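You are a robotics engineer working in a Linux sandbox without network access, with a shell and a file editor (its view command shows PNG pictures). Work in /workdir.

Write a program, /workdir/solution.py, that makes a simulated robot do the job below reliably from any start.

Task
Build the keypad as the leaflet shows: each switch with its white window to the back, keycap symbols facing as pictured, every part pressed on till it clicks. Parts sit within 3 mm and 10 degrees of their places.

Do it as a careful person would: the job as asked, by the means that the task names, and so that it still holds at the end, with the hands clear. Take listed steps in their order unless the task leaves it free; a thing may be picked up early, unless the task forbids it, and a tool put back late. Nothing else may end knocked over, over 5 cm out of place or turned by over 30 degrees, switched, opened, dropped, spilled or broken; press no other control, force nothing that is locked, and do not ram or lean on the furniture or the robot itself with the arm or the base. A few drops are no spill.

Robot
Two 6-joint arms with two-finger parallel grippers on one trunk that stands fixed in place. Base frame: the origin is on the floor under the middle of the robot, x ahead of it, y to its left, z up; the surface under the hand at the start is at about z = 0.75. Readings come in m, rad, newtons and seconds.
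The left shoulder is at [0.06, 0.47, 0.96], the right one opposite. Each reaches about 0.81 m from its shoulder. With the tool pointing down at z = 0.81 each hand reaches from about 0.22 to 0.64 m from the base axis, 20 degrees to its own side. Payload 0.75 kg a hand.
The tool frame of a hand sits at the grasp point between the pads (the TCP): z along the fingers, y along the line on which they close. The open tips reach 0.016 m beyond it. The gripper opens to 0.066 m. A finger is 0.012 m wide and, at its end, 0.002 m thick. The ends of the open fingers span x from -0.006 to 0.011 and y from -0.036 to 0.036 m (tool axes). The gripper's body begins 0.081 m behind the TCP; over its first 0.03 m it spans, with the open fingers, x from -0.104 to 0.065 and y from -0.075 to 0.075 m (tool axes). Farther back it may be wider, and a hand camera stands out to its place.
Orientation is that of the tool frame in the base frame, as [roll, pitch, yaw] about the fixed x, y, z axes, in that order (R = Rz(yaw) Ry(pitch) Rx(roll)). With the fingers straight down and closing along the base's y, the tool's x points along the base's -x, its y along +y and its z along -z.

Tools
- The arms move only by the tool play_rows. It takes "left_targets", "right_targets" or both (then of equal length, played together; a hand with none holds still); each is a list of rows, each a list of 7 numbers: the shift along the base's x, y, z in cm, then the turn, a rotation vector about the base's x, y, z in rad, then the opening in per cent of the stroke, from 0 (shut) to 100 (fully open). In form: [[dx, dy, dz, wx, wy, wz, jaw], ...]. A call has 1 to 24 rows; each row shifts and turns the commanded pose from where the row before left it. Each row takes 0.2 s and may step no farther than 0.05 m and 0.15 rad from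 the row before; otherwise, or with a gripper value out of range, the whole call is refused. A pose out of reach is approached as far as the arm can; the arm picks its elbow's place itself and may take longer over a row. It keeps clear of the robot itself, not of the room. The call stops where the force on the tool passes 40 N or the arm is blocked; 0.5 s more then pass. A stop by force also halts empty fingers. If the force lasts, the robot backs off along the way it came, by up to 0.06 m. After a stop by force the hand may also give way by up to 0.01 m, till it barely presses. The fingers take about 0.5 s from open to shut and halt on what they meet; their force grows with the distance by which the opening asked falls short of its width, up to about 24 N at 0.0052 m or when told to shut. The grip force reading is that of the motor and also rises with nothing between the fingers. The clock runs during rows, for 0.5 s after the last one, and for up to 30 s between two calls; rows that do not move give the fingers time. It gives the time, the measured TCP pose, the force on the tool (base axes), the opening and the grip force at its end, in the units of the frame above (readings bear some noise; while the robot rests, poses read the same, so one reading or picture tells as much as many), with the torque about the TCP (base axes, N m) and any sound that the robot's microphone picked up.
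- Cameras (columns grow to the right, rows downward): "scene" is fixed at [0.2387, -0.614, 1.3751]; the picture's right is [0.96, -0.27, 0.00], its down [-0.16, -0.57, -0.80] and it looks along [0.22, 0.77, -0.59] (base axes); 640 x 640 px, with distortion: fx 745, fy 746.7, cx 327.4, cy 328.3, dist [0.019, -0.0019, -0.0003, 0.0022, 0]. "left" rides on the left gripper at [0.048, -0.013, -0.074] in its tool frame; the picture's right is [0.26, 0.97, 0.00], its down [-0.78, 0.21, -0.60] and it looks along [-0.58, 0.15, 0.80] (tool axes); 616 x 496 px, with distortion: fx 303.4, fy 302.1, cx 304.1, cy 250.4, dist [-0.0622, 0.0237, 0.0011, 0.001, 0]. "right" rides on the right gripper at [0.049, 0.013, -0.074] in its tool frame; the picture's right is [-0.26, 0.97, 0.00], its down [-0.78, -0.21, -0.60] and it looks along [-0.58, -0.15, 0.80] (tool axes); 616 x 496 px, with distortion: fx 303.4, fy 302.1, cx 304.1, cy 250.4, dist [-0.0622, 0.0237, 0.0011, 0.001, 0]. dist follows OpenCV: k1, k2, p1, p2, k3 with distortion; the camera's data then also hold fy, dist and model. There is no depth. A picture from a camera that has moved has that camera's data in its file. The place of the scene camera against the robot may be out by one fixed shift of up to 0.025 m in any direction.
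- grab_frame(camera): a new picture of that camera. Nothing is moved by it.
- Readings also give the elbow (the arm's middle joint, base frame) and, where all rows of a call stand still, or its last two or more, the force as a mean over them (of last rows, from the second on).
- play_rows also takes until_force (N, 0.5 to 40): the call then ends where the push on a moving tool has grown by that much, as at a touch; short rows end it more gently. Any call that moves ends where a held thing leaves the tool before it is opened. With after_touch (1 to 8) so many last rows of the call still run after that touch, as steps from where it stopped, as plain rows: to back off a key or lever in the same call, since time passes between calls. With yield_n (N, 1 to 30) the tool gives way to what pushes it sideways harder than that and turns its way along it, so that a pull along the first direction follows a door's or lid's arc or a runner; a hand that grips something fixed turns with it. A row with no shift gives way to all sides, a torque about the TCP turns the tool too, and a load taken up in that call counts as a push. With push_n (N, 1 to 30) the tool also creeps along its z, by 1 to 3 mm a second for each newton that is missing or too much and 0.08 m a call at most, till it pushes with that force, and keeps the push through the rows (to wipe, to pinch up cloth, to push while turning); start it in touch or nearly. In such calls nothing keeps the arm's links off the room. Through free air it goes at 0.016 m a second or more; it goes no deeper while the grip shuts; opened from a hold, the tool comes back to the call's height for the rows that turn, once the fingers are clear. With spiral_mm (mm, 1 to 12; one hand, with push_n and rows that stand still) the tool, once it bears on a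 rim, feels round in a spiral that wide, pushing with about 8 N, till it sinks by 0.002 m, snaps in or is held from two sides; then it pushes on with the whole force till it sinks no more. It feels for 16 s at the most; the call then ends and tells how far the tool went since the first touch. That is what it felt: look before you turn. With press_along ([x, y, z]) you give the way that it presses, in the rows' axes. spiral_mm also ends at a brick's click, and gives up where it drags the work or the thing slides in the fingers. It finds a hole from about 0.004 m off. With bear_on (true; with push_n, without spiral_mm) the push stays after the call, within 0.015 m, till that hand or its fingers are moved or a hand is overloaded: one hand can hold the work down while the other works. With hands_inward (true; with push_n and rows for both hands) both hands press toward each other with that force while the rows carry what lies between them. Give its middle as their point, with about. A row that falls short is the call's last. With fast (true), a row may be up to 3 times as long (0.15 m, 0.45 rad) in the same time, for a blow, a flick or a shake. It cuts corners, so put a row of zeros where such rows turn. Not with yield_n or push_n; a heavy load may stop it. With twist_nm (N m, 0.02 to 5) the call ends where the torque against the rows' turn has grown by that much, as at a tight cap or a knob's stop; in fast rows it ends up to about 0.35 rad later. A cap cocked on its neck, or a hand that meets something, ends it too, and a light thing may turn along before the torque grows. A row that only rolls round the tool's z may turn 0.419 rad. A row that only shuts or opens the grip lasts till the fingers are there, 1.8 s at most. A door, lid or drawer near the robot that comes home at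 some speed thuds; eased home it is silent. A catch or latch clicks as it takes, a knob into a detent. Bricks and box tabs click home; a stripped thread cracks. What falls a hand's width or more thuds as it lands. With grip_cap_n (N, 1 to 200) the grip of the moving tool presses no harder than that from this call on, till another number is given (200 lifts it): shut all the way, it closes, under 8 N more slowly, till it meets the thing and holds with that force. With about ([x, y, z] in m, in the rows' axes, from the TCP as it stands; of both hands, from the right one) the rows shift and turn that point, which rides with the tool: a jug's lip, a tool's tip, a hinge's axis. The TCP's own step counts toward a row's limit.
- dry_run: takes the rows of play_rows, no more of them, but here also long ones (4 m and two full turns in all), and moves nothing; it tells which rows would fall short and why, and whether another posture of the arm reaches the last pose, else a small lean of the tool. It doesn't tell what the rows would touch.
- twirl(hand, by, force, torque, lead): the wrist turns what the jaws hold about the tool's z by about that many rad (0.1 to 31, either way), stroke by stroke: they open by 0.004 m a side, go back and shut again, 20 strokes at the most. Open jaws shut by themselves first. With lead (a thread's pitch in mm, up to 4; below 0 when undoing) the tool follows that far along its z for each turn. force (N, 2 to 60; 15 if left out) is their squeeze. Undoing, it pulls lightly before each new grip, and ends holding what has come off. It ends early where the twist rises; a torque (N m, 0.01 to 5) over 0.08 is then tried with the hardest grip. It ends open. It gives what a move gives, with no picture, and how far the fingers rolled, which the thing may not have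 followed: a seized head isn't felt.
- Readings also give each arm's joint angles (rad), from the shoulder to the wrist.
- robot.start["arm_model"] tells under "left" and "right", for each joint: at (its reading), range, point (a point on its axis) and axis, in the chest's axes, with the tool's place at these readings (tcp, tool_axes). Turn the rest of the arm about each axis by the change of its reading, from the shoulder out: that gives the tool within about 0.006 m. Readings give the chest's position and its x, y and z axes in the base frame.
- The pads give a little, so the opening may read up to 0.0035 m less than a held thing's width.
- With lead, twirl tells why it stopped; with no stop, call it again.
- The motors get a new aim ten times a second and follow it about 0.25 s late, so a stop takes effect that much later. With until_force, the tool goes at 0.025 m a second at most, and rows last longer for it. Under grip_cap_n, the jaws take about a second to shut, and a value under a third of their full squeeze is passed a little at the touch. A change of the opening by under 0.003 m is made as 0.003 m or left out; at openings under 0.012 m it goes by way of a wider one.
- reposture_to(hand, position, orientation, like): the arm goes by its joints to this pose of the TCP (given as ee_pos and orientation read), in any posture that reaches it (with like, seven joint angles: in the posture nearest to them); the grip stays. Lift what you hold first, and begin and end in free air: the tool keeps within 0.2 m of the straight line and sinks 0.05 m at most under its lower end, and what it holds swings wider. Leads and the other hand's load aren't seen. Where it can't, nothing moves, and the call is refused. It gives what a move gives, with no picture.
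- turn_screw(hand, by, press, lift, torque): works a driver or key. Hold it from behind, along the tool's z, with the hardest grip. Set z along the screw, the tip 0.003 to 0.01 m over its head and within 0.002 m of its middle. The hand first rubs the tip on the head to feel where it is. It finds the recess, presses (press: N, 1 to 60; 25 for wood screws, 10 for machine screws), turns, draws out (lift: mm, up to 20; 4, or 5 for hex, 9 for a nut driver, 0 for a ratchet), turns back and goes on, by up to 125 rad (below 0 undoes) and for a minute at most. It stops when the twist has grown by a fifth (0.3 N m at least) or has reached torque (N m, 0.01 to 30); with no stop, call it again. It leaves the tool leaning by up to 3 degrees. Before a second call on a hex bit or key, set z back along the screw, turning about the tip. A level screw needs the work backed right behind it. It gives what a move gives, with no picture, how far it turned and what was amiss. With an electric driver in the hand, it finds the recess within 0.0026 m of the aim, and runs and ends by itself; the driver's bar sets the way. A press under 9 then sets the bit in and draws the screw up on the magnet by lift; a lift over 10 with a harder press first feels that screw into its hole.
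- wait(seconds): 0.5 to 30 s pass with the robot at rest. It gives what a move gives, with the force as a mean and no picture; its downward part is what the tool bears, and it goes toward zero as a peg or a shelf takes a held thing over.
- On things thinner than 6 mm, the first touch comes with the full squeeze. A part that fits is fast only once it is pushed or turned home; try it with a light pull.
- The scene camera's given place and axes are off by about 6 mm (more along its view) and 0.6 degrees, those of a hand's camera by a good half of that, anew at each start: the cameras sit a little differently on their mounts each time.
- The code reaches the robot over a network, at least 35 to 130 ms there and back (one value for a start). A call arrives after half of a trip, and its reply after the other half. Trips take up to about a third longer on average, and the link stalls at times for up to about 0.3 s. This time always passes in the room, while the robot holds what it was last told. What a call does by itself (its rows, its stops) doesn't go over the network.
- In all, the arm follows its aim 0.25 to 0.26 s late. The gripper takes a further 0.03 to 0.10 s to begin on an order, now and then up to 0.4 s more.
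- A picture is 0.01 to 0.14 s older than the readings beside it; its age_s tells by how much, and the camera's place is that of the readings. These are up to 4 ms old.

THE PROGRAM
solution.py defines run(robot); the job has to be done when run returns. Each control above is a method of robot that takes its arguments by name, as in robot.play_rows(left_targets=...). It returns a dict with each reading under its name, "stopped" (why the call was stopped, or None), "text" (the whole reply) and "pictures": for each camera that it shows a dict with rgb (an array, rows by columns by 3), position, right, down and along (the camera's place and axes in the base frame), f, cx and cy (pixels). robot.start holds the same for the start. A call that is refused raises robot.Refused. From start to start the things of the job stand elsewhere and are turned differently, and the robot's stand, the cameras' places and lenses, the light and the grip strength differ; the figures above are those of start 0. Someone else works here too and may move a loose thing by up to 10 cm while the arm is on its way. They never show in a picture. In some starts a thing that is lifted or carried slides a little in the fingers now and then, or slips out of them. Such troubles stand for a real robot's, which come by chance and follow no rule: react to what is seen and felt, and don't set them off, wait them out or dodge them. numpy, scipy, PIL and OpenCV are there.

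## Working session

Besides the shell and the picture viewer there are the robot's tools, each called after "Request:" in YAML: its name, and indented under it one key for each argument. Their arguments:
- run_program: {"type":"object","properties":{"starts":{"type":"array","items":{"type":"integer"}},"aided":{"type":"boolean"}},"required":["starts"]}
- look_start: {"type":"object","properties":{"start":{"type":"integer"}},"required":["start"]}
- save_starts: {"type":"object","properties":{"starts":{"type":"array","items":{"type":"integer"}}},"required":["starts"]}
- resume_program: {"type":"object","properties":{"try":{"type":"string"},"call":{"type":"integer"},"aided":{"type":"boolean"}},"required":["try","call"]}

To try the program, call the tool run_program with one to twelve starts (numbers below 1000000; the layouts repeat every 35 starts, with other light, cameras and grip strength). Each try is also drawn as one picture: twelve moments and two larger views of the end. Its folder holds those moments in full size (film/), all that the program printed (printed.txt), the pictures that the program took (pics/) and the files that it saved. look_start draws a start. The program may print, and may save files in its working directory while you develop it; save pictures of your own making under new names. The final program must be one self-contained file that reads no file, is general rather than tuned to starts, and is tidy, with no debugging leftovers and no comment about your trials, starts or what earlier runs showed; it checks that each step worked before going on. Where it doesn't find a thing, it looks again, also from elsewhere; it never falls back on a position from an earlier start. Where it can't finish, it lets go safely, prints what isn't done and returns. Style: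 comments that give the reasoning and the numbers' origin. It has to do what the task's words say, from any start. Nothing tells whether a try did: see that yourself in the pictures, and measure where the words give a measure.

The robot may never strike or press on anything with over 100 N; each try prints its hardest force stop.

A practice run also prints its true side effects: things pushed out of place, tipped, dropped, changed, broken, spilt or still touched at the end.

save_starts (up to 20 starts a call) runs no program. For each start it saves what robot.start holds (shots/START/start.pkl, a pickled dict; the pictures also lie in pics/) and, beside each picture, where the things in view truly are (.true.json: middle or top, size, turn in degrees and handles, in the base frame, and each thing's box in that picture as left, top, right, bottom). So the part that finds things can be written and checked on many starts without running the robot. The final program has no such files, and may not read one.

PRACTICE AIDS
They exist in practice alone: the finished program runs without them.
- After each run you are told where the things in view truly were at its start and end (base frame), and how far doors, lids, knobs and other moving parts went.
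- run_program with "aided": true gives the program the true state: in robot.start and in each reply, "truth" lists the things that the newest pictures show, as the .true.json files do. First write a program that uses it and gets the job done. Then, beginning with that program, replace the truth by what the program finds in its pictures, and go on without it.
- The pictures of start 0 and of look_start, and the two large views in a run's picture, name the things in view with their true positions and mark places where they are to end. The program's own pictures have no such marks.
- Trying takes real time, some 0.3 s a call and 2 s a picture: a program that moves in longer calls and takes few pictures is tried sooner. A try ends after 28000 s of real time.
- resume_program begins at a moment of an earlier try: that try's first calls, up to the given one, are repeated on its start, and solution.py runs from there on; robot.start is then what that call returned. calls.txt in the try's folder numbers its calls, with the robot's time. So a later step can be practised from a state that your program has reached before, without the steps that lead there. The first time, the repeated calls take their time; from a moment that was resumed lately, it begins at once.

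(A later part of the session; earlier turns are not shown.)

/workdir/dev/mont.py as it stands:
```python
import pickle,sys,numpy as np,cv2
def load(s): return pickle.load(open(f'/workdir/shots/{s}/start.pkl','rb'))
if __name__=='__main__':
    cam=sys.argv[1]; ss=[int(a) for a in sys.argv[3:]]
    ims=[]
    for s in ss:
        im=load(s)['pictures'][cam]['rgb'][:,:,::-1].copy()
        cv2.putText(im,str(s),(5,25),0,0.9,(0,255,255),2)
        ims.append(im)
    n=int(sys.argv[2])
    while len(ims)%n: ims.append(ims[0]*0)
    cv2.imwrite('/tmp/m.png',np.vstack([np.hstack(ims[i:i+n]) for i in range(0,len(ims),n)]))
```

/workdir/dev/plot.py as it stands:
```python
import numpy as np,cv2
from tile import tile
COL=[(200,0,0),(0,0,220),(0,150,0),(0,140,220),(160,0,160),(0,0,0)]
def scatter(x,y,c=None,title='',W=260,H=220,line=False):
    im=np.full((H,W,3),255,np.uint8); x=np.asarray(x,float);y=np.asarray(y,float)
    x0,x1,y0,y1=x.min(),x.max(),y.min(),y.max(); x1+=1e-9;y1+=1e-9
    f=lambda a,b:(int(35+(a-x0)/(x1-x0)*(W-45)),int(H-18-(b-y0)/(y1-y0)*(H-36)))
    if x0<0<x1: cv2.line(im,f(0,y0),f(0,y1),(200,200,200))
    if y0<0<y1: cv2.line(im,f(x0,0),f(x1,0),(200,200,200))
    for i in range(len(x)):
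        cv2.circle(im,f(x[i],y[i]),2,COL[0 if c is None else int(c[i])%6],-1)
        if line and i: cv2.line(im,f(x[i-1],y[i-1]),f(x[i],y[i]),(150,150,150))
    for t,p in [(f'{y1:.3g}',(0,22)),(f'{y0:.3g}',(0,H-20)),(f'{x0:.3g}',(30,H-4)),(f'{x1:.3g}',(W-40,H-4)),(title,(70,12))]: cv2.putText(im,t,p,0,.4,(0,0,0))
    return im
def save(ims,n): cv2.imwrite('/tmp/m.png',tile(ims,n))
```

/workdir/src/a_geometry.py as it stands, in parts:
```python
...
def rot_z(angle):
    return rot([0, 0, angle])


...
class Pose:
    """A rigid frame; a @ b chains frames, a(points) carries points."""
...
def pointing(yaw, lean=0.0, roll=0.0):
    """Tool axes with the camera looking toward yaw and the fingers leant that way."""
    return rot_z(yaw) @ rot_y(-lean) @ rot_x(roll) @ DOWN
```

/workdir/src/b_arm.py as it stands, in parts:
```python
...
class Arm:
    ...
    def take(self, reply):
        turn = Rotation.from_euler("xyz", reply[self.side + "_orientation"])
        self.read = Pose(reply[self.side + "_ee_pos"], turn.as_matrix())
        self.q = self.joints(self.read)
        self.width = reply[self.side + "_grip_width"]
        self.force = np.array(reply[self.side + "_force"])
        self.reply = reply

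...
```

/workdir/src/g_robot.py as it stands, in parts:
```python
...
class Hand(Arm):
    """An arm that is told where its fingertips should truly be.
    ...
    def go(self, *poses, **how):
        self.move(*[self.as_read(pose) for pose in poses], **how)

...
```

Request:
run_program:
  starts: [198]
  aided: true

```text
start 198: the program ran to its end; ended at 200 s after 173 calls; force stops 0; side effects: none; picture: runs/019_start198/film.png
truly, at the start (base frame, m): keypad case middle [0.439, 0.067, 0.767], turned 149.0 degrees; blue key switch middle [0.293, 0.303, 0.759], turned -11.0 degrees; orange key switch middle [0.492, 0.164, 0.759], turned -137.0 degrees; purple key switch middle [0.445, 0.338, 0.759], turned -66.0 degrees; yellow keycap middle [0.403, 0.229, 0.764], turned -99.0 degrees; green keycap middle [0.263, 0.266, 0.755], turned 164.0 degrees; red keycap middle [0.317, 0.073, 0.755], turned -141.0 degrees; volume knob middle [0.284, 0.163, 0.758], turned -63.0 degrees; keycap rack middle [0.399, -0.07, 0.755], turned -90.0 degrees; switch rack middle [0.399, 0.25, 0.755], turned -90.0 degrees; fuse middle [0.407, -0.253, 0.77], turned -90.0 degrees; fuse cap middle [0.407, -0.305, 0.78], turned -90.0 degrees; leaflet middle [0.633, 0.05, 0.883], turned -89.0 degrees; power valve middle [0.549, -0.253, 0.8], turned -90.0 degrees; valve rack middle [0.477, -0.305, 0.76], turned -90.0 degrees; pilot lamp lens middle [0.407, -0.357, 0.778], turned -90.0 degrees
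truly, at the end (base frame, m): keypad case middle [0.392, 0.028, 0.767], turned 166.0 degrees; blue key switch middle [0.429, 0.019, 0.773], turned 166.0 degrees; orange key switch middle [0.411, 0.09, 0.757], turned 101.0 degrees; purple key switch middle [0.445, 0.338, 0.759], turned -66.0 degrees; yellow keycap middle [0.429, 0.019, 0.784], turned 166.0 degrees; green keycap middle [0.263, 0.266, 0.755], turned 164.0 degrees; red keycap middle [0.317, 0.073, 0.755], turned -141.0 degrees; volume knob middle [0.284, 0.163, 0.758], turned -63.0 degrees; keycap rack middle [0.399, -0.07, 0.755], turned -90.0 degrees; leaflet middle [0.633, 0.05, 0.883], turned -89.0 degrees; switch rack middle [0.399, 0.25, 0.755], turned -90.0 degrees; fuse middle [0.407, -0.253, 0.77], turned -90.0 degrees; power valve middle [0.549, -0.253, 0.8], turned -90.0 degrees; fuse cap middle [0.407, -0.305, 0.78], turned -90.0 degrees; valve rack middle [0.477, -0.305, 0.76], turned -90.0 degrees; pilot lamp lens middle [0.407, -0.357, 0.778], turned -90.0 degrees
```

```bash
cd /workdir && cut -c1-220 runs/019_start198/out.txt; grep -n -A14 "  spiral" runs/019_start198/trace.txt | cut -c1-400 | head -24
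```

```text
fingers 0.9014656276985389 bright 54.946255
case 0.71
lean [-0.5 -1.5  0. ] -0.07028567254319107
case 0.6320334519045911 [440.7  69.3 770.8]
case width 53.8
carry [394.1  33.9 785.6] [  8.9 -11.6  -7.4] 53.8
case 0.65
tilt 0.7748122603387569 [390.7  32.5 771.1]
lean [ 0.1 -0.9  0. ] 0.7825877159133299 [0.4 0.  0.8] 165.0
blue switch seen 1.62 [-0.4  3.8  2.5] 0.3
blue switch seen 1.42 [-0.   3.9  2.7] 0.3
 touch 1.0 vision dz 1.7 [0.  0.7 2.6] [ 1.   0.  -8.2 -3.4  1.5 -0.6]
 at [ 0.2 -0.3  0.9]
 width 14.5
 in hand 0.37 [ 0.7 -0.1 -1.8] [ 2.  -0.7 -0.2]
 width 14.5
 in hand 0.35 [ 0.7 -0.  -1.5] [ 3.9 -1.7  0. ]
  case 0.59 tilt 1.8 part at [ 6.9 -0.4 10.6] [ 0.3  1.8 -0.5] truth [ 7.3 -1.  11. ] yaw -1 T1 F [-13.   14.    2.4]
 in hand 0.33 [ 0.8 -0.1 -1.3] [ 4.2 -0.9  0.3]
  case 0.7 tilt 1.2 part at [ 0.4  1.1 20.3] [ 1.5  0.1 -0.7] truth [ 0.7  0.3 20. ] yaw -1 T2 F [-8.1 10.2  0.7]
 in hand 0.35 [ 0.5 -0.1 -1.2] [ 3.9 -1.1  0.3]
  case 0.66 tilt 0.8 part at [ 1.   0.6 15.1] [-0.6 -0.7  0. ] truth [ 1.9 -0.4 15. ] yaw 0 T2 F [-5.8  6.8 -1.9]
 in hand 0.39 [ 0.9 -0.2 -1.6] [ 4.5 -0.3  0.4]
  case 0.65 tilt 0.6 part at [ 3.  -0.6  9. ] [ 0.5 -1.4  0.2] truth [ 3.1 -1.1  9. ] yaw 0 T1 F [-4.8  4.3  0.2]
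  spiral 18.5 s [-3.6  1.  -7.2] F [ 2.4  0.1 14.9] [] None
 in hand 0.3 [ 0.9 -0.1 -1.7] [3.8 0.4 0.2]
  case 0.65 tilt 2.1 part at [-0.   0.2  1.9] [ 3.2 -0.7 -0.1] truth [-0.3  0.1  2. ] yaw 0 T0 F [ 2.4  0.1 14.9]
RELEASED truth [-0.3  0.1  2. ] yaw 1 T0
 tips at [-0.8  1.7 11.3] []
  press 4 [ 0.3 -0.3 -0.4] F [ 2.  -3.8 10.8] w 0.0 []
  press 8 [ 0.3 -0.5 -1.7] F [ 3.5 -5.3 19.2] w 0.0 ['heard: snap']
['stopped', 'text', 't', 'left_ee_pos', 'left_orientation', 'left_force', 'left_torque', 'left_grip_width', 'left_gripper_force', 'left_joint angles', 'left_elbow', 'right_ee_pos', 'right_orientation', 'right_force', 'ri
AFTER truth [-0.3  0.1  1. ] yaw 0 T0
 seen 1.4394908967991744 [-36.7   0.4   2.8]
orange switch seen 1.78 [0.6 3.2 3.1] 0.4
orange switch seen 1.66 [0.8 3.8 2.1] 0.3
 touch 0.7 vision dz 1.4 [-1.8  1.8  0.7] [-1.2 -0.7 -7.9  0.7  2.9 -8.8]
 at [-0.1  0.3 -0.3]
 width 14.5
 in hand 0.6 [ 0.7 -0.2 -3.3] [-1.7 -0.4 -0.1]
 width 14.5
 in hand 0.38 [ 0.8 -0.1 -3.6] [-3.3 -0.7  0.2]
  case 0.51 tilt 2.0 part at [ 1.3  1.2 20.4] [-5.3 -1.1 -0.5] truth [ 1.3  0.4 20. ] yaw 0 T3 F [-10.3  14.1   1. ]
 in hand 0.32 [ 0.9 -0.2 -3.9] [-2.9 -0.6  0. ]
  case 0.65 tilt 0.5 part at [ 0.1  0.5 11.5] [2.  0.2 0.3] truth [ 0.1  1.1 11. ] yaw 0 T2 F [ 10.1 -11.6  -3.4]
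 in hand 0.28 [ 0.2 -0.  -3.6] [-4.3 -4.6  0.3]
  case 0.66 tilt 0.4 part at [-1.8  1.3 13.9] [-1.2  4.6 -0.2] truth [-2.1  1.6 13. ] yaw 0 T1 F [ 11.5 -14.8  -4. ]
 in hand 0.36 [ 1.1 -0.2 -4.2] [-2.5 -2.5 -0.2]
  case 0.61 tilt 0.4 part at [3. 0. 8.] [ 1.3 -2.7  0.7] truth [ 2.5 -0.3  7. ] yaw 0 T5 F [ 12.9 -15.1  -4.2]
  spiral 18.4 s [-1.5  1.1 -2.9] F [15.5 -7.2  9.2] [] None
 in hand 0.24 [ 1.7 -0.1 -4.3] [-1.9 -4.  -0.6]
  case 0.64 tilt 0.5 part at [1.2 0.2 5.5] [3.3 2.8 2.6] truth [-0.6  0.3  5. ] yaw 1 T5 F [15.5 -7.2  9.2]
RELEASED truth [-0.4  3.4  5. ] yaw 8 T14
 tips at [-1.3 -0.1  9.7] []
  press 4 [-3.5  0.1 -7.7] F [-7.8  7.2  4.3] w 0.0 []
  press 8 [-4.6  0.3 -9.3] F [-8.8  6.7 11.6] w 0.0 []
  press 12 [-4.5  0.3 -9.3] F [-6.5  6.9 17.5] w 0.0 []
  press 16 [-4.4  0.3 -9.4] F [-3.1  2.  24.9] w 0.0 []
  press 20 [-4.3  0.4 -9.4] F [-3.4  2.1 31.5] w 0.0 []
AFTER truth [ 10.3 -64.6 -14. ] yaw -66 T94
 seen -76.20763661076653 [12.7 98.2  1.3]
yellow cap seen 1.75 [0.3 3.8 2.7] 0.7
yellow cap seen 1.68 [0.5 4.  1.9] 1.1
 touch 1.0 vision dz 0.9 [ 1.4 -1.6  1.4] [ 1.6 -0.5 -2.5 -3.9 -4.  -6.3]
 at [ 1.1 -0.9  0.9]
 width 17.0
 in hand 0.73 [ 0.9  0.  -3.9] [-2.4  0.8 -0.4]
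 width 17.0
 in hand 0.55 [ 1.3 -0.2 -3.3] [-0.8  1.5 -0.5]
  case 0.48 tilt 0.8 part at [ 7.  -0.3 21.7] [ 1.2 -1.5 -0.9] truth [ 6.3 -0.2 20. ] yaw -1 T2 F [-10.6  14.2   1.2]
 in hand 0.46 [ 1.4 -0.2 -3.6] [-0.9  0.8 -0.1]
  case 0.41 tilt 2.2 part at [ 1.5  0.9 18.8] [ 1.3  3.5 -0.2] truth [ 0.7  1.6 16. ] yaw -1 T3 F [ 4.1 -5.   1.4]
  spiral 17.8 s [-0.9 -0.2 -4.2] F [-2.   4.8  9.8] [] None
 in hand 0.56 [ 1.3 -0.2 -3.8] [-0.6  4.5  0.2]
  case 0.41 tilt 1.2 part at [ 1.2 -0.4 13.5] [ 2.4 -0.2 -0.5] truth [-0.  -0.2 13. ] yaw 0 T1 F [-2.   4.8  9.8]
RELEASED truth [-0.  -0.2 13. ] yaw 0 T0
 tips at [-0.8  0.9 22.6] []
  press 4 [-1.5  1.  -5.1] F [-1.9  2.2 -1.1] w 0.0 []
  press 8 [-1.8  1.4 -5.1] F [-10.4  14.5   4. ] w 0.0 []
  press 12 [-1.9  1.2 -5.9] F [ 8.5 -9.2 11.1] w 0.0 []
  press 16 [-1.8  1.4 -6.5] F [-6.7  8.1 17.5] w 0.0 ['heard: snap']
['stopped', 'text', 't', 'left_ee_pos', 'left_orientation', 'left_force', 'left_torque', 'left_grip_width', 'left_gripper_force', 'left_joint angles', 'left_elbow', 'right_ee_pos', 'right_orientation', 'right_force', 'ri
AFTER truth [-0.  -0.2 12. ] yaw 0 T0
 seen 1.4198442295040956 [-38.5   0.   12.8]
green cap seen -83.77 [ 108.8 -342.7   -0.1] 0.0
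out of reach
65:  spiral 18.5 s [-3.6  1.  -7.2] F [ 2.4  0.1 14.9] [] None
66-t: 72.0
67-left_ee_pos: [0.4318, 0.0219, 0.7883]
68-left_orientation: [3.088, -0.019, 2.861]
69-left_force: [2.4, 0.1, 14.9]
70-left_mean force: [0.29, 0.5, 10.17]
71-left_torque: [0.17, 0.25, 0.17]
72-left_grip_width: 0.0145
73-left_gripper_force: 25.6
74-left_joint angles: [0.89, 1.121, 0.0, 0.614, -0.033, 1.454, 0.611]
75-left_elbow: [0.2459, 0.24, 1.0369]
76-right_ee_pos: [0.3459, -0.0551, 0.9606]
77-right_orientation: [-3.117, -0.021, -3.129]
78-right_force: [0.4, -0.2, -0.6]
79-right_mean force: [-0.36, -0.51, 0.01]
--
149:  spiral 18.4 s [-1.5  1.1 -2.9] F [15.5 -7.2  9.2] [] None
150-t: 127.2
151-left_ee_pos: [0.4123, 0.0281, 0.7883]
152-left_orientation: [-3.054, -0.026, 2.903]
153-left_force: [15.5, -7.2, 9.2]
154-left_mean force: [4.87, 0.08, 9.76]
155-left_torque: [0.23, -0.13, -0.02]
156-left_grip_width: 0.0145
```

```bash
cd /workdir && sed -n '8,14p;83,92p' runs/019_start198/trace.txt | cut -c1-500; grep -n -i -E "spiral|felt|sank|sink" runs/019_start198/trace.txt | cut -c1-500; sed -n '44,64p' runs/019_start198/trace.txt | cut -c1-200
```

```text
case 0.6320334519045911 [440.7  69.3 770.8]
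   # 2 [ -0.    7.1 -19.6] -> [439.9  66.7 773.5] F [ 1.3 -1.6  3. ] w 66.0 aim-q [-7.9 -8.8  1.6 -4.1  3.3 -5.4] 
   # 3 [  0.5   1.2 -15.9] -> [441.6  69.2 758.7] F [ 1.1 -2.3  3.2] w 66.0 aim-q [-2.6 -4.  -3.7 -4.   3.8 -0.1] 
   # 2 [0. 0. 0.] -> [441.6  69.5 758.2] F [-5.1  4.9  3.6] w 53.8 aim-q [-3.9 -5.6 -4.  -0.7  2.9 -2.6] 
case width 53.8
   # 9 [-113.6  -84.4   49.5] -> [394.1  33.9 785.6] F [  8.9 -11.6  -7.4] w 53.8 aim-q [143.2 -52.    8.7   3.   -3.1 462.7] 
carry [394.1  33.9 785.6] [  8.9 -11.6  -7.4] 53.8
right_joint angles: [0.967, 0.565, 0.0, 1.075, 0.005, 1.532, 0.951]
right_elbow: [0.18, -0.2961, 1.1811]
left joints allow a turn about the tool's z of: [3.665, -2.443]
the left tool went since the first touch: [0.0004, -0.0005, -0.0001]
chest position: [-0.0002, -0.0, 0.96]
chest axes: [[1.0, 0.0, 0.0003], [0.0, 1.0, -0.0001], [-0.0003, 0.0001, 1.0]]
 in hand 0.3 [ 0.9 -0.1 -1.7] [3.8 0.4 0.2]
  case 0.65 tilt 2.1 part at [-0.   0.2  1.9] [ 3.2 -0.7 -0.1] truth [-0.3  0.1  2. ] yaw 0 T0 F [ 2.4  0.1 14.9]
   # 2 [0. 0. 0.] -> [429.9  23.4 774.8] F [-6.6  9.   0.7] w 25.5 aim-q [ -0.1 -21.5   0.6   1.7  -6.2   2. ] 
   # 1 [ 1.6 -1.5 36.4] -> [426.8  25.4 784.2] F [-3.4  5.3 -0.5] w 25.5 aim-q [ -0.4 -65.7  -3.5  -4.    0.6  -3.4] 
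65:  spiral 18.5 s [-3.6  1.  -7.2] F [ 2.4  0.1 14.9] [] None
149:  spiral 18.4 s [-1.5  1.1 -2.9] F [15.5 -7.2  9.2] [] None
230:  spiral 17.8 s [-0.9 -0.2 -4.2] F [-2.   4.8  9.8] [] None
   # 1 [ 2.1 -0.6 11.2] -> [428.1  21.5 788.3] F [  8.6 -10.1  -1.4] w 14.5 aim-q [ -6.2 -37.2  21.2  -1.1 -11.   -6.3] 
   # 1 [-1.4  2.3 -5. ] -> [425.7  24.3 780.1] F [ 13.5 -17.8  -2.7] w 14.5 aim-q [ -5.2 -41.    0.6  -2.9  -1.3  -3.3] 
   # 1 [ 0.4 -0.2  2.6] -> [426.   25.4 780.6] F [ 14.8 -17.5  -4.3] w 14.5 aim-q [ -3.2 -34.7 -10.3  -2.1   4.4   1.9] 
   # 1 [ 0.5 -2.7  2.6] -> [428.6  23.2 790.7] F [-8.1 10.2  0.7] w 14.5 aim-q [ -0.4 -27.2   7.3   0.3 -13.3   3.9] 
 in hand 0.33 [ 0.8 -0.1 -1.3] [ 4.2 -0.9  0.3]
  case 0.7 tilt 1.2 part at [ 0.4  1.1 20.3] [ 1.5  0.1 -0.7] truth [ 0.7  0.3 20. ] yaw -1 T2 F [-8.1 10.2  0.7]
   # 1 [ -4.7   1.3 -19.7] -> [430.   27.6 780.1] F [-11.3  15.7   4.1] w 14.5 aim-q [  9.9  -0.9 -34.3   0.9  17.5   5. ] 
   # 1 [-1.1 -2.6  3.4] -> [427.9  24.9 780.5] F [-7.   9.6  1.7] w 14.5 aim-q [  4.  -12.5 -10.    4.4   2.6  -1.4] 
   # 1 [ 3.9  0.3 13.8] -> [427.9  24.  781.1] F [ 11.  -15.   -2.8] w 14.5 aim-q [ -1.9 -42.4  10.    2.3  -4.1  -3.5] 
   # 1 [0.1 0.9 1. ] -> [427.3  24.4 781.3] F [ 14.2 -19.2  -3.9] w 14.5 aim-q [ -2.8 -34.8  -4.5   1.3   2.2  -1.8] 
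   # 1 [ 1.4 -0.5  1.6] -> [427.8  24.  786.2] F [-5.8  6.8 -1.9] w 14.5 aim-q [ -3.4 -32.2   3.7   1.3 -12.   -1.8] 
 in hand 0.35 [ 0.5 -0.1 -1.2] [ 3.9 -1.1  0.3]
  case 0.66 tilt 0.8 part at [ 1.   0.6 15.1] [-0.6 -0.7  0. ] truth [ 1.9 -0.4 15. ] yaw 0 T2 F [-5.8  6.8 -1.9]
   # 1 [-1.8  1.3 -4. ] -> [426.4  24.7 778.8] F [ 15.6 -18.7  -3.9] w 14.5 aim-q [ -2.  -32.8 -18.5  -1.4  15.6   0.9] 
   # 1 [-0.1  0.1 -3.2] -> [425.9  25.7 777.8] F [ 3.3 -4.6 -3. ] w 14.5 aim-q [ -0.4 -16.7 -29.9  -3.3  15.6   1.5] 
   # 1 [ 2.4 -2.5 12.8] -> [426.8  26.2 781.6] F [-1.8  2.4 -4.5] w 14.5 aim-q [ -0.  -28.  -23.1   0.4   5.7   2.1] 
   # 1 [ -2.2   0.3 -10.1] -> [427.5  24.  786.8] F [-10.8  12.7   0.7] w 14.5 aim-q [ 0.6 -8.3 -5.3  0.4 -5.7  1.6] 
   # 1 [-0.4  2.5 -5.9] -> [426.4  25.4 780.3] F [-4.8  4.3  0.2] w 14.5 aim-q [ -0.1  -7.9 -15.7  -3.    9.1   2.2] 
 in hand 0.39 [ 0.9 -0.2 -1.6] [ 4.5 -0.3  0.4]
  case 0.65 tilt 0.6 part at [ 3.  -0.6  9. ] [ 0.5 -1.4  0.2] truth [ 3.1 -1.1  9. ] yaw 0 T1 F [-4.8  4.3  0.2]
   # 2 [0. 0. 0.] -> [429.5  23.3 773.1] F [ 2.4  0.1 14.9] w 14.5 aim-q [ -0.4  -4.4 -36.5   4.   54.   -2.8] 
```

View /workdir/runs/019_start198/ims.png

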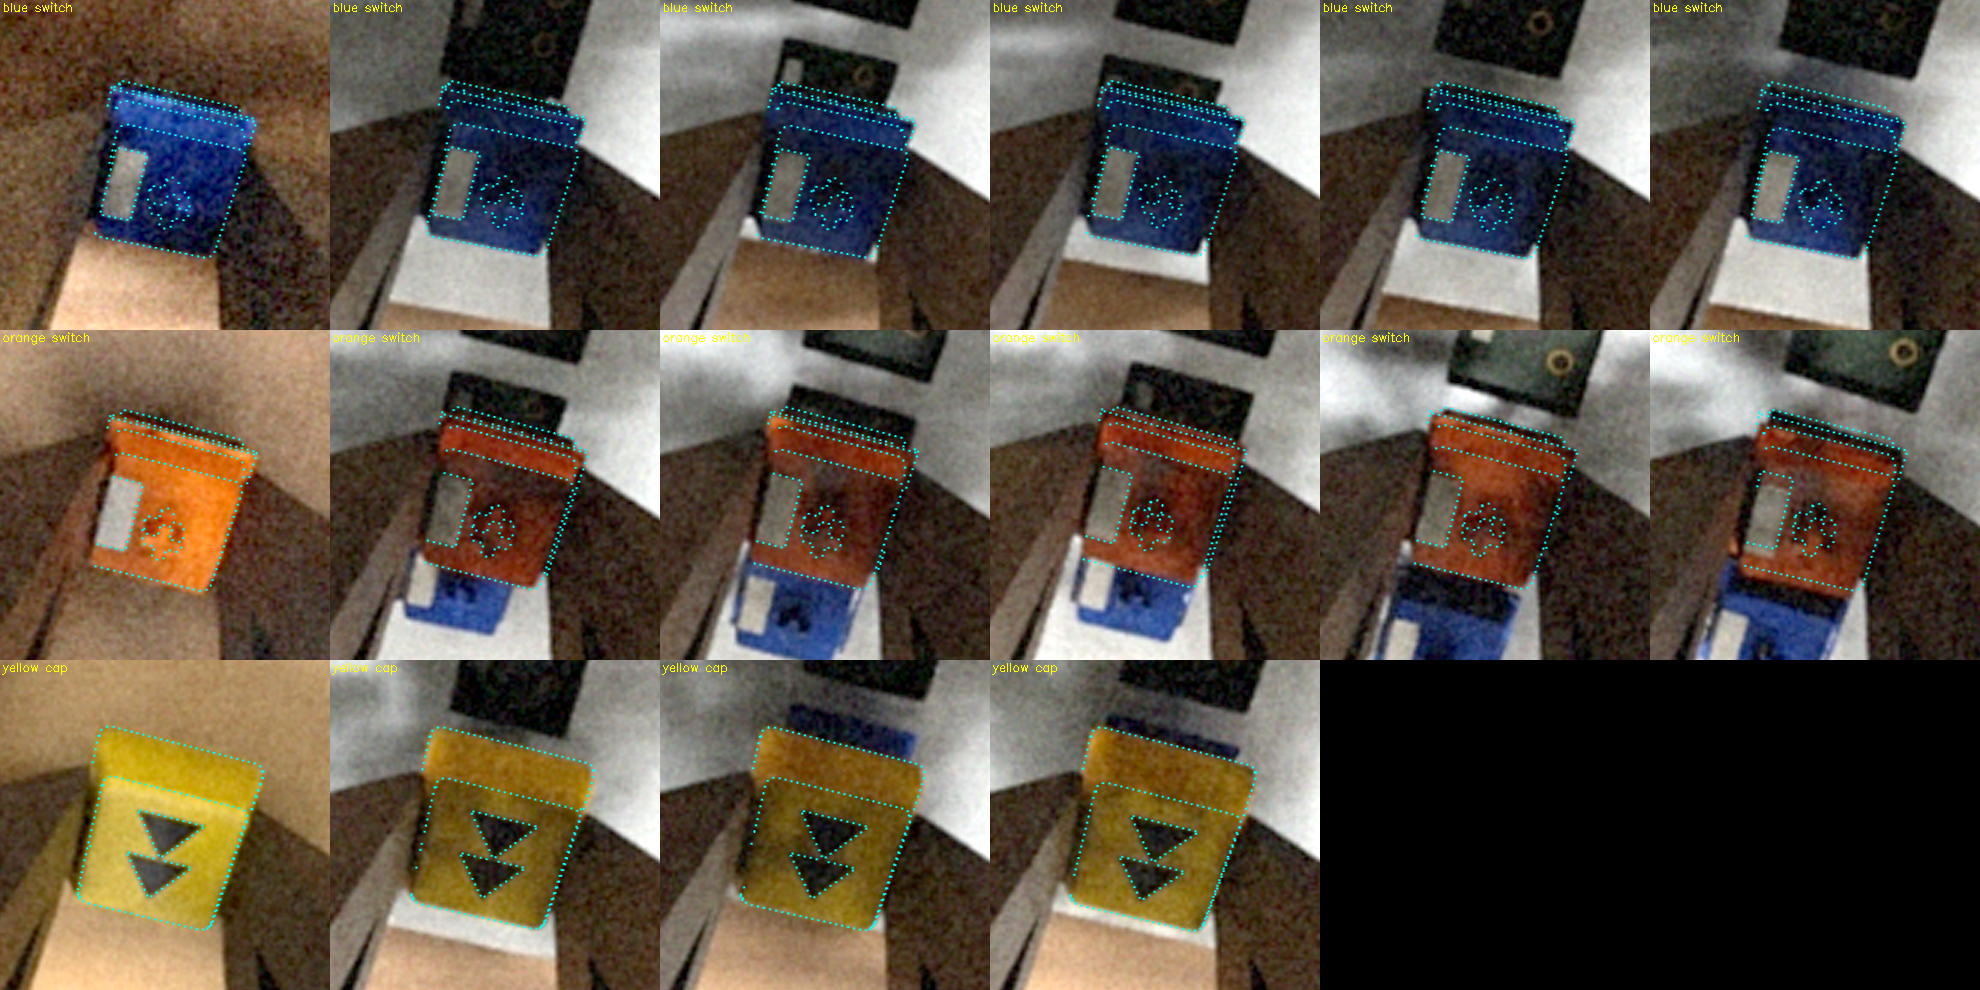

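```bash
cd /workdir && cat > solution.py <<'E'
import sys; sys.path.insert(0,'/workdir/dev')
from mech import *
def run(robot):
    f=open('out.txt','w')
    h=Hand(robot,'left'); o=Hand(robot,'right')
    o.go(Pose([.3,-.5,.98],pointing(0)))
    def rows(R,tag,**k):
        r=robot.play_rows(left_targets=[list(map(float,x))+[0,0,0,100] for x in R],**k); h.take(r)
        print(tag,(H.T@(h.read.p-p0)*1000),'q',(h.q-q0)*1000,'F',H.T@h.force,r['stopped'] or '',file=f,flush=True)
    for rr in (.44,.52):
        a=-55*DEG; H=rot_z(a); p=h.shoulder+H@[rr,0,0]; p[2]=.83
        h.aim=h.q+SAG
        h.go(Pose(p+[0,0,.03],pointing(a))); h.go(Pose(p,pointing(a))); p0=h.read.p.copy(); q0=h.q.copy()
        print('r',rr,file=f)
        for i in range(8): rows([[0,0,.75]]*2+[[0,0,0]]+[[0,0,-.5]]*3,'updown')
        for i in range(4): rows([[0,0,0]]*2,'still')
        for i in range(6): rows([[0,0,-.05]],'z-')
        for i in range(12): rows([H@[0,.07,0]],'t+')
        for i in range(12): rows([H@[.07,0,0]],'r+')
E
```

```text
(no output)
```

Request:
run_program:
  starts: [198]
  aided: true

```text
start 198: the program ran to its end; ended at 92 s after 89 calls; force stops 0; side effects: none; picture: runs/020_start198/film.png
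truly, at the start (base frame, m): keypad case middle [0.439, 0.067, 0.767], turned 149.0 degrees; blue key switch middle [0.293, 0.303, 0.759], turned -11.0 degrees; orange key switch middle [0.492, 0.164, 0.759], turned -137.0 degrees; purple key switch middle [0.445, 0.338, 0.759], turned -66.0 degrees; yellow keycap middle [0.403, 0.229, 0.764], turned -99.0 degrees; green keycap middle [0.263, 0.266, 0.755], turned 164.0 degrees; red keycap middle [0.317, 0.073, 0.755], turned -141.0 degrees; volume knob middle [0.284, 0.163, 0.758], turned -63.0 degrees; keycap rack middle [0.399, -0.07, 0.755], turned -90.0 degrees; switch rack middle [0.399, 0.25, 0.755], turned -90.0 degrees; fuse middle [0.407, -0.253, 0.77], turned -90.0 degrees; fuse cap middle [0.407, -0.305, 0.78], turned -90.0 degrees; leaflet middle [0.633, 0.05, 0.883], turned -89.0 degrees; power valve middle [0.549, -0.253, 0.8], turned -90.0 degrees; valve rack middle [0.477, -0.305, 0.76], turned -90.0 degrees; pilot lamp lens middle [0.407, -0.357, 0.778], turned -90.0 degrees
truly, at the end (base frame, m): keypad case middle [0.439, 0.067, 0.767], turned 149.0 degrees; blue key switch middle [0.293, 0.303, 0.759], turned -11.0 degrees; orange key switch middle [0.492, 0.164, 0.759], turned -137.0 degrees; purple key switch middle [0.445, 0.338, 0.759], turned -66.0 degrees; yellow keycap middle [0.403, 0.229, 0.764], turned -99.0 degrees; green keycap middle [0.263, 0.266, 0.755], turned 164.0 degrees; red keycap middle [0.317, 0.073, 0.755], turned -141.0 degrees; volume knob middle [0.284, 0.163, 0.758], turned -63.0 degrees; keycap rack middle [0.399, -0.07, 0.755], turned -90.0 degrees; switch rack middle [0.399, 0.25, 0.755], turned -90.0 degrees; leaflet middle [0.633, 0.05, 0.883], turned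 -89.0 degrees; amplifier chassis middle [0.467, -0.59, 0.815], turned -90.0 degrees; pilot lamp lens middle [0.407, -0.357, 0.778], turned -90.0 degrees; fuse middle [0.407, -0.253, 0.77], turned -90.0 degrees; fuse cap middle [0.407, -0.305, 0.78], turned -90.0 degrees; preamp valve middle [0.477, -0.253, 0.789], turned -90.0 degrees
```

```bash
cd /workdir && cat runs/020_start198/out.txt | cut -c1-130
```

```text
r 0.44
updown [-1.9  0.1 -1.9] q [-0.2  0.8  6.1 -0.  -1.8 -0.2] F [-1.4 -0.4  2.3] 
updown [-1.2  0.1 -1. ] q [-0.2  1.2  1.7 -0.   2.  -0.2] F [ 1.1 -0.   2.6] 
updown [-1.1  0.2 -1.4] q [-0.4  1.   3.8 -0.  -1.7 -0.4] F [ 1.7 -0.2  3.9] 
updown [-1.6  0.1 -0.5] q [-0.3 -0.9  3.4 -0.   2.4 -0.3] F [-1.4 -0.4  3. ] 
updown [-0.9  0.1 -1. ] q [-0.3  0.9  2.3 -0.  -0.2 -0.3] F [ 0.7 -0.9  3.5] 
updown [-0.8  0.2 -1. ] q [-0.5  1.1  2.1 -0.  -0.1 -0.5] F [ 1.7 -0.5  3.6] 
updown [-1.5  0.5 -0.7] q [-1.2 -0.1  2.9 -0.   2.2  0.8] F [ 0.1 -0.1  2.4] 
updown [-0.5  0.2 -0.9] q [-0.5  1.9  0.2 -0.   0.9  1.6] F [ 0.9 -0.4  3.7] 
still [-0.5  0.3 -1.1] q [-0.6  2.   0.8 -0.   0.2  1.4] F [1.6 0.1 2.6] 
still [-0.8  0.3 -1.3] q [-0.7  1.7  2.1 -0.  -0.8  1.4] F [1.4 0.1 3.5] 
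still [-0.8  0.4 -1.5] q [-1.   3.1  0.4 -0.   1.4  1. ] F [ 1.5 -0.2  3.5] 
still [-0.9  0.5 -1.7] q [-1.1  3.2  1.  -0.   0.7  0.9] F [0. 0. 2.] 
z- [-1.   0.5 -1.8] q [-1.   3.   1.8 -0.   0.2  1. ] F [ 0.9 -0.3  3.1] 
z- [-1.1  0.5 -1.9] q [-1.2  3.   2.3 -0.  -0.2  0.8] F [ 0.2 -0.3  2.3] 
z- [-1.2  0.4 -2. ] q [-0.8  2.8  2.9 -0.  -0.7  1.2] F [ 1.  -0.9  3. ] 
z- [-0.9  0.4 -2.4] q [ 0.1  3.4  3.5 -2.4 -3.9  3.4] F [ 1.  -0.6  3.9] 
z- [-1.3  0.6 -3.6] q [-0.5  6.6  2.7 -2.4 -2.3  2.7] F [-0.6 -0.8  2.7] 
z- [-1.5  0.3 -4.3] q [ 0.2  8.3  2.5 -2.4 -1.8  3.5] F [-3.1 -0.4  2.1] 
t+ [-1.4  0.3 -4.6] q [ 0.2  8.1  4.  -2.4 -5.1  3.4] F [ 1.3 -0.2  2.7] 
t+ [-1.4  0.4 -4.7] q [ 0.   9.1  2.6 -2.4 -2.7  3.3] F [-0.4  0.3  2.6] 
t+ [-1.5  0.5 -4.8] q [-0.1  9.1  3.1 -2.4 -3.1  3.2] F [ 0.  -0.3  2.5] 
t+ [-1.4  1.1 -4.9] q [-1.6  8.4  4.6 -2.4 -6.  -0.3] F [ 3.  -0.8  0.7] 
t+ [-1.5  1.2 -5. ] q [-1.7  8.3  5.1 -2.4 -6.5 -0.5] F [-1.2 -1.   1.4] 
t+ [-1.6  2.6 -5. ] q [-4.9  9.2  3.7 -2.4 -3.9 -3.7] F [ 1.5 -1.   3.8] 
t+ [-1.8  2.7 -5.1] q [-5.2  8.9  4.6 -2.4 -4.5 -3.9] F [ 1.5 -1.   1.6] 
t+ [-1.7  3.9 -5.3] q [-7.8  9.5  4.3 -2.4 -4.8 -6.5] F [-2.3 -1.   1.6] 
t+ [-1.8  4.9 -5.4] q [-10.2   9.4   4.9  -2.4  -5.3  -8.9] F [-1.2  0.1  2.3] 
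t+ [-1.8  5.1 -5.5] q [-10.5   9.5   5.1  -2.4  -5.6  -9.2] F [-0.5 -0.7  1.8] 
t+ [-1.7  6.1 -5.5] q [-12.8   9.8   4.6  -2.4  -5.4 -11.5] F [-1.3 -0.3  2.7] 
t+ [-1.9  6.8 -5.7] q [-14.5   9.6   5.7  -2.4  -6.3 -13.2] F [-1.7 -1.7  2.7] 
r+ [-1.9  6.8 -6.1] q [-14.5  11.4   4.1  -2.5  -4.6 -13.2] F [-5.2 -0.   1.2] 
r+ [-1.9  7.  -6.2] q [-14.8  11.5   4.3  -2.5  -4.9 -13.5] F [-4.9 -1.6  1.3] 
r+ [-1.9  7.  -6.2] q [-14.8  11.5   4.3  -2.5  -4.9 -13.5] F [-4.7 -1.6  2.2] 
r+ [-2.5  7.1 -7.5] q [-15.1  14.    5.1  -2.5  -5.2 -13.8] F [-8.2 -1.1  1.2] 
r+ [-1.9  7.2 -7.2] q [-15.3  16.2   0.2  -2.6  -0.4 -14. ] F [-10.3  -0.7   1.5] 
r+ [-1.7  7.4 -7.7] q [-15.7  17.8  -0.7  -2.6  -1.2 -14.4] F [-9.8 -1.1  1.5] 
r+ [-1.   7.4 -7.4] q [-15.8  19.   -4.   -2.6   1.  -14.4] F [-10.3  -1.    0.9] 
r+ [-0.1  7.2 -7.1] q [-15.3  21.2  -9.   -2.6   3.8 -14. ] F [-9.9 -0.5  1.3] 
r+ [ 1.6  7.2 -7.4] q [-15.1  26.3 -16.9  -2.5   6.5 -13.8] F [-10.5  -0.9   0.4] 
r+ [ 3.3  7.5 -7.8] q [-15.7  31.7 -24.8  -2.5   9.  -14.4] F [-9.  -2.2  0.8] 
r+ [ 3.5  7.6 -7.7] q [-16.   32.1 -25.9  -2.5   9.7 -14.7] F [-9.3 -1.4  1.7] 
r+ [ 4.   7.5 -7.1] q [-15.7  32.6 -29.   -2.5  12.3 -14.4] F [-9.7 -0.1  0.5] 
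r 0.52
updown [-1.2 -0.1 -3.6] q [-0.5  3.3  6.6  2.1 -5.9 -1.2] F [4.5 0.4 2.6] 
updown [-2.4 -0.4 -4.8] q [  0.    1.4  14.5   2.1 -10.9  -0.6] F [5.6 0.5 1.4] 
updown [-3.1 -0.4 -4.9] q [-0.   1.8 14.   2.2 -6.9  1.3] F [2.7 0.  1.9] 
updown [-3.4 -0.5 -5.6] q [  0.1   0.3  19.3   2.2 -12.6   1.4] F [5.4 0.4 0.9] 
updown [-3.2 -0.8 -4.6] q [ 0.8  1.2 14.2  2.2 -6.3  2.1] F [-0.4  0.3  1.8] 
updown [-2.4 -0.9 -4.7] q [  1.   -0.1  16.9   2.1 -13.8   2.3] F [2.5 0.1 1.9] 
updown [-1.3 -0.8 -3.4] q [ 0.8  1.2  9.8  2.1 -9.   2.1] F [2.8 0.1 2.3] 
updown [-1.2 -1.1 -2.9] q [ 1.3  0.7  8.9  2.1 -7.6  2.6] F [ 2.7 -0.1  1.6] 
still [-1.2 -1.1 -3.2] q [ 1.3  1.1  9.2  2.1 -8.4  2.6] F [ 3.7 -0.5  2.6] 
still [-1.3 -1.2 -3.4] q [ 1.5  1.2  9.8  2.1 -9.   2.8] F [2.7 1.  3. ] 
still [-1.5 -1.  -3.3] q [ 1.2  1.2  9.5  2.1 -7.7  2.6] F [3.5 0.7 2.3] 
still [-1.6 -1.1 -3.5] q [ 1.3  1.  10.6  2.1 -8.6  2.6] F [2.6 0.  2.7] 
z- [-1.9 -1.3 -4.4] q [  1.6   1.3  13.3   2.1 -11.5   3. ] F [4.3 0.4 2.5] 
z- [-2.  -0.9 -5.1] q [  1.    1.   16.3   2.1 -15.3   0.4] F [ 3.9 -0.3  1.6] 
z- [-2.  -1.  -5.3] q [  1.2   1.8  15.5   2.1 -14.3   0.5] F [-1.8  0.4  2.2] 
z- [-2.1 -1.1 -5.4] q [  1.3   1.7  16.    2.1 -14.7   0.7] F [-3.4  0.3  2.7] 
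z- [-1.6 -1.4 -5.6] q [  1.8   1.8  16.5   2.1 -18.3   1.2] F [2.4 0.4 2.2] 
z- [-1.7 -1.4 -5.8] q [  1.9   1.6  17.7   2.1 -19.2   1.2] F [-1.5  0.5  2.3] 
t+ [-1.8 -1.4 -6. ] q [  1.2   1.3  18.8   4.2 -20.2  -0.2] F [-1.1  0.4  2.7] 
t+ [-1.8 -1.4 -6.1] q [  1.2   2.9  16.2   4.2 -17.2  -0.2] F [-3.3 -0.6  0.8] 
t+ [-1.9 -1.3 -6.8] q [  1.    3.6  17.5   4.2 -19.1  -0.3] F [-3.9 -0.3  2.3] 
t+ [-2.  -1.3 -6.9] q [  0.9   4.1  16.8   4.2 -18.   -0.5] F [-4.7 -0.3  1.6] 
t+ [-1.9 -1.2 -7.1] q [  0.8   3.9  18.    4.2 -19.9  -0.6] F [ 0.7 -1.3  2.8] 
t+ [-2.  -1.1 -7.2] q [  0.7   4.4  17.3   4.2 -18.8  -0.7] F [-0.8 -1.   1. ] 
t+ [-2.8 -0.6 -7.7] q [ -0.3   5.4  17.4   4.2 -15.8  -2.7] F [-9.8 -0.7  2.3] 
t+ [-2.7 -0.5 -7.7] q [ -0.5   5.6  17.    4.2 -15.6  -2.9] F [-9.5 -0.7  1.7] 
t+ [-2.5  0.9 -7.8] q [ -3.3   6.3  16.    4.2 -15.3  -5.7] F [-5.5 -1.8  1.8] 
t+ [-2.5  0.9 -7.9] q [ -3.3   6.5  16.1   4.2 -15.5  -4.7] F [-6.4 -0.8  1.9] 
t+ [-2.5  1.5 -7.9] q [ -4.4   6.6  15.8   4.2 -15.4  -6.8] F [-4.5 -0.8 -0.7] 
t+ [-2.7  2.5 -7.9] q [ -6.4   5.7  17.5   4.2 -16.2  -8.7] F [-4.6 -1.7  0.8] 
r+ [-3.1  2.9 -7.9] q [ -7.1   5.2  18.5   4.2 -15.7  -9.4] F [-11.5  -0.7   0.7] 
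r+ [-3.2  2.9 -8.6] q [ -7.    7.1  17.4   4.2 -14.5  -9.4] F [-13.6  -1.7   0.9] 
r+ [-2.4  3.  -8.3] q [ -7.3   9.7  11.5   4.2 -11.2  -9.7] F [-13.5  -0.2   1.1] 
r+ [-1.4  2.8 -8.2] q [-6.9 13.   4.9  4.2 -7.9 -9.3] F [-13.5  -0.3   1.3] 
r+ [-1.3  2.9 -8.2] q [-7.  13.5  3.9  4.2 -7.5 -9.3] F [-13.1  -0.9   0.3] 
r+ [-0.3  3.  -8.6] q [-7.3 17.6 -2.3  4.2 -5.3 -9.7] F [-13.8  -0.2   0.3] 
r+ [ 0.3  3.1 -8.2] q [-7.4 20.9 -9.8  4.2  0.9 -9.7] F [-13.1  -0.9   0.8] 
r+ [ 0.9  3.2 -8. ] q [ -7.5  22.7 -13.9   4.2   3.2  -9.9] F [-13.7  -0.2   0.6] 
r+ [ 1.9  3.3 -8.5] q [ -7.7  27.2 -20.7   4.2   5.4 -10.1] F [-14.4  -0.9   0.5] 
r+ [ 2.5  3.2 -8.1] q [ -7.7  27.4 -22.4   4.2   5.   -9.1] F [-13.5  -0.2   0.4] 
r+ [ 2.7  3.4 -8. ] q [ -7.9  28.  -23.9   4.2   5.8  -9.3] F [-12.9  -1.    1.1] 
r+ [ 3.8  3.5 -8.5] q [ -8.2  32.8 -31.1   4.2   8.3  -9.6] F [-14.   -0.8   0.2] 
```

```bash
cd /workdir && cat dev/an1.py dev/an2.py dev/an3.py; for d in runs/00[4-9]* runs/010*; do echo $d $(ls $d | tr '\n' ' '); done; cat runs/010_start10/solution.py | head -40; grep -n "since the first" runs/019_start198/trace.txt
```

```text
import sys;sys.path.insert(0,'/workdir/dev')
import pickle,numpy as np
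from kin import *
from plot import *
from mont import load
from scipy.optimize import least_squares
np.set_printoptions(precision=2,suppress=True,linewidth=150)
ims=[]
for row,(st,h) in enumerate([(10,'left'),(10,'right'),(16,'left'),(25,'right')]):
    _,_,log=pickle.load(open(f'runs/005_start{st}/log.pkl','rb'))
    k=Kin(h); s=load(st)
    qc=np.array([l[0][h] for l in log]); q=np.array([k.meas(l[1],h) for l in log])
    qr=np.array([np.array(l[1][h+'_joint angles'])[KEEP] for l in log])
    print('fk vs joints',np.std(q-qr,0)*1000)
    tau=np.array([k.fk(a,True)[2].T@np.r_[l[1][h+'_force'],l[1][h+'_torque']] for a,l in zip(q,log)])
    R0=eul(s[h+'_orientation']); PR=[k.fk(a) for a in qc]
    def qq(x): return np.array([k.ik(p+x[:3],R@rv(x[3:6]),a) for (p,R),a in zip(PR,qc)])
    def res(x):
        e=qq(x)-qr; out=[]
        for j in range(6):
            A=np.c_[tau[:,j],np.ones(len(e))] if j<3 else np.c_[tau[:,j]]
            out.append(e[:,j]-A@np.linalg.lstsq(A,e[:,j],rcond=None)[0])
        return np.concatenate(out)*1000
    f=least_squares(res,np.zeros(6),jac=lambda x:np.array([(res(x+d)-res(x-d))/2e-4 for d in np.eye(6)*1e-4]).T,max_nfev=6)
    print(st,h,'off',f.x*1000,'expected rot',logr(R0.T@DOWN)*1000,'res',f.fun.reshape(6,-1).std(1))
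    qc=qq(f.x)
    e=(qc-qr)[1:]*1000; dq=np.diff(qr,axis=0)*1000
    for j in range(6):
        if row%2==0: ims.append(scatter(np.clip(dq[:,j],-40,40),e[:,j],[l[3]>0 for l in log[1:]],f"{st} {h} j{j+1}"))
    for j in range(6):
        if row%2==0: ims.append(scatter(e[:,j],tau[1:,j],[l[3]>0 for l in log[1:]],f"tau {st} {h} j{j+1}"))
save(ims,6)
import sys;sys.path.insert(0,'/workdir/dev')
import pickle,numpy as np
from kin import *
from mont import load
np.set_printoptions(precision=1,suppress=True,linewidth=170)
st,h=10,'left'
_,_,log=pickle.load(open(f'runs/005_start{st}/log.pkl','rb'))
k=Kin(h); s=load(st)
qc=np.array([l[0][h] for l in log]); q=np.array([k.meas(l[1],h) for l in log])
R0=eul(s[h+'_orientation'])
qc=np.array([k.ik(k.fk(a)[0]+[0,0,.0086],k.fk(a)[1]@R0.T@DOWN,a) for a in qc])
for i in range(13,40):
    print(i,log[i][2:],'dqc',(qc[i]-qc[i-1])*1000,'dq',(q[i]-q[i-1])*1000,'e',(qc[i]-q[i])*1000)
import sys;sys.path.insert(0,'/workdir/dev')
import pickle,numpy as np,glob
from kin import *
np.set_printoptions(precision=1,suppress=True,linewidth=170)
f=sorted(glob.glob('runs/010*/log.pkl'))
log=pickle.load(open(f[0],'rb'));h='left';k=Kin(h)
q=np.array([k.meas(l[1],h) for l in log])
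for ax in (3,5,0):
    I=[i for i,l in enumerate(log) if l[0]==ax]
    for j in range(6): print(ax,'j',j+1,((q[I]-q[I[0]])*1000)[:,j].round().astype(int))
    print(np.array([log[i][1]['left_force'] for i in I]).T.round().astype(int))
runs/004_start10 calls.txt film film.png log.pkl pics printed.txt solution.py
runs/005_start10 calls.txt film film.png log.pkl pics printed.txt solution.py
runs/005_start16 calls.txt film film.png log.pkl pics printed.txt solution.py
runs/005_start25 calls.txt film film.png log.pkl pics printed.txt solution.py
runs/005_start45 calls.txt film film.png log.pkl pics printed.txt solution.py
runs/006_start16 calls.txt film film.png log.pkl pics printed.txt solution.py
runs/007_start19 calls.txt film film.png log.pkl pics printed.txt solution.py
runs/008_start10 calls.txt film film.png log.pkl pics printed.txt solution.py
runs/008_start25 calls.txt film film.png log.pkl pics printed.txt solution.py
runs/009_start10 calls.txt film film.png log.pkl pics printed.txt solution.py
runs/010_start10 calls.txt film film.png log.pkl pics printed.txt solution.py
import sys; sys.path.insert(0,'/workdir/dev')
from arm0 import *
def run(robot):
    a=Arm0(robot,'left'); a.raw([.40,.15,.88],DOWN); log=[]
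    a.raw([.40,.15,.88],DOWN,hold=3)
    for ax,st,n in [(3,.0015,22),(5,.0015,22),(0,.025,24)]:
        for i in range(n):
            row=[0]*6+[100]; row[ax]=st; row[5]+=.02
            r=robot.play_rows(left_targets=[row,[0,0,0,0,0,-.02,100]]); r.pop('truth',None); log.append((ax,r))
    pickle.dump(log,open('log.pkl','wb'))
86:the left tool went since the first touch: [0.0004, -0.0005, -0.0001]
170:the left tool went since the first touch: [-0.0007, 0.0001, -0.0016]
251:the left tool went since the first touch: [0.0005, 0.0, -0.0027]
```

```bash
cd /workdir && sed -e 's/^    e=(qc-qr).*/    e=(qc-qr)[1:]; T=tau[1:]\n    for j in range(6):\n        c=np.polyfit(e[:,j],T[:,j],1); print("  j",j+1,"K %.0f sag %.1f res(mrad) %.2f sd e %.2f tau range %.2f %.2f"%(c[0],-c[1]\/c[0]*1000,np.std(T[:,j]-np.polyval(c,e[:,j]))\/c[0]*1000,e[:,j].std()*1000,*np.percentile(T[:,j],[5,95])))\n    continue/' -e 's/^save.*//' dev/an1.py > /tmp/an4.py && python /tmp/an4.py
```

```text
fk vs joints [0.75 0.82 1.14 1.01 1.13 1.24]
10 left off [ -0.67  -0.58   8.57  17.58 -13.76  -0.34] expected rot [ 15.62 -13.97  -3.7 ] res [3.06 8.47 4.63 3.53 4.08 3.86]
  j 1 K -47 sag -0.4 res(mrad) -4.48 sd e 4.22 tau range -0.45 0.53
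  j 2 K -48 sag -12.9 res(mrad) -16.92 sd e 9.83 tau range -1.16 2.01
  j 3 K -212 sag -4.9 res(mrad) -6.43 sd e 6.64 tau range -2.80 3.28
  j 4 K -8 sag 0.3 res(mrad) -17.62 sd e 3.62 tau range -0.22 0.23
  j 5 K -53 sag -0.0 res(mrad) -23.23 sd e 4.16 tau range -1.88 2.09
  j 6 K -10 sag -0.5 res(mrad) -5.79 sd e 5.22 tau range -0.13 0.12
fk vs joints [0.71 0.79 0.9  1.03 1.02 1.09]
10 right off [  2.24   0.08   9.1  -19.04 -14.53   4.76] expected rot [-17.61 -11.97   3.7 ] res [3.61 8.3  4.7  3.27 3.97 3.81]
  j 1 K -38 sag -5.0 res(mrad) -5.80 sd e 4.64 tau range -0.54 0.35
  j 2 K -47 sag -5.3 res(mrad) -19.61 sd e 9.15 tau range -1.25 2.10
  j 3 K -224 sag -11.8 res(mrad) -5.60 sd e 8.29 tau range -3.30 3.31
  j 4 K -18 sag -0.4 res(mrad) -8.62 sd e 3.54 tau range -0.29 0.24
  j 5 K -43 sag -6.1 res(mrad) -29.50 sd e 3.94 tau range -2.13 1.90
  j 6 K -11 sag -0.1 res(mrad) -5.32 sd e 5.50 tau range -0.13 0.13
fk vs joints [0.84 0.79 1.01 1.08 0.95 1.14]
16 left off [  2.55  -0.53   5.82   3.14 -18.45   1.7 ] expected rot [  6.63 -18.99  -3.66] res [3.81 9.23 4.29 3.54 4.21 4.03]
  j 1 K -33 sag -1.4 res(mrad) -7.17 sd e 4.52 tau range -0.51 0.41
  j 2 K -46 sag -5.0 res(mrad) -21.07 sd e 10.22 tau range -1.36 2.28
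  j 3 K -240 sag -8.8 res(mrad) -5.05 sd e 8.20 tau range -2.86 3.72
  j 4 K -10 sag -1.3 res(mrad) -15.75 sd e 3.61 tau range -0.28 0.24
  j 5 K -42 sag 2.4 res(mrad) -32.61 sd e 4.26 tau range -1.83 2.35
  j 6 K -13 sag 0.4 res(mrad) -5.25 sd e 6.28 tau range -0.15 0.16
fk vs joints [0.77 0.68 0.9  0.98 1.04 1.18]
25 right off [  0.25   1.51   5.93 -12.78 -10.98  -4.67] expected rot [-13.62 -13.98   3.69] res [3.88 8.15 5.6  3.16 4.94 4.14]
  j 1 K -39 sag 6.0 res(mrad) -5.71 sd e 5.26 tau range -0.42 0.56
  j 2 K -54 sag -4.8 res(mrad) -15.20 sd e 9.61 tau range -1.29 1.87
  j 3 K -174 sag -11.3 res(mrad) -7.63 sd e 8.31 tau range -2.80 3.14
  j 4 K -16 sag 1.0 res(mrad) -10.33 sd e 3.29 tau range -0.22 0.32
  j 5 K -3 sag -14.9 res(mrad) -381.98 sd e 4.85 tau range -2.03 1.85
  j 6 K -12 sag 0.2 res(mrad) -5.71 sd e 6.04 tau range -0.14 0.15
```

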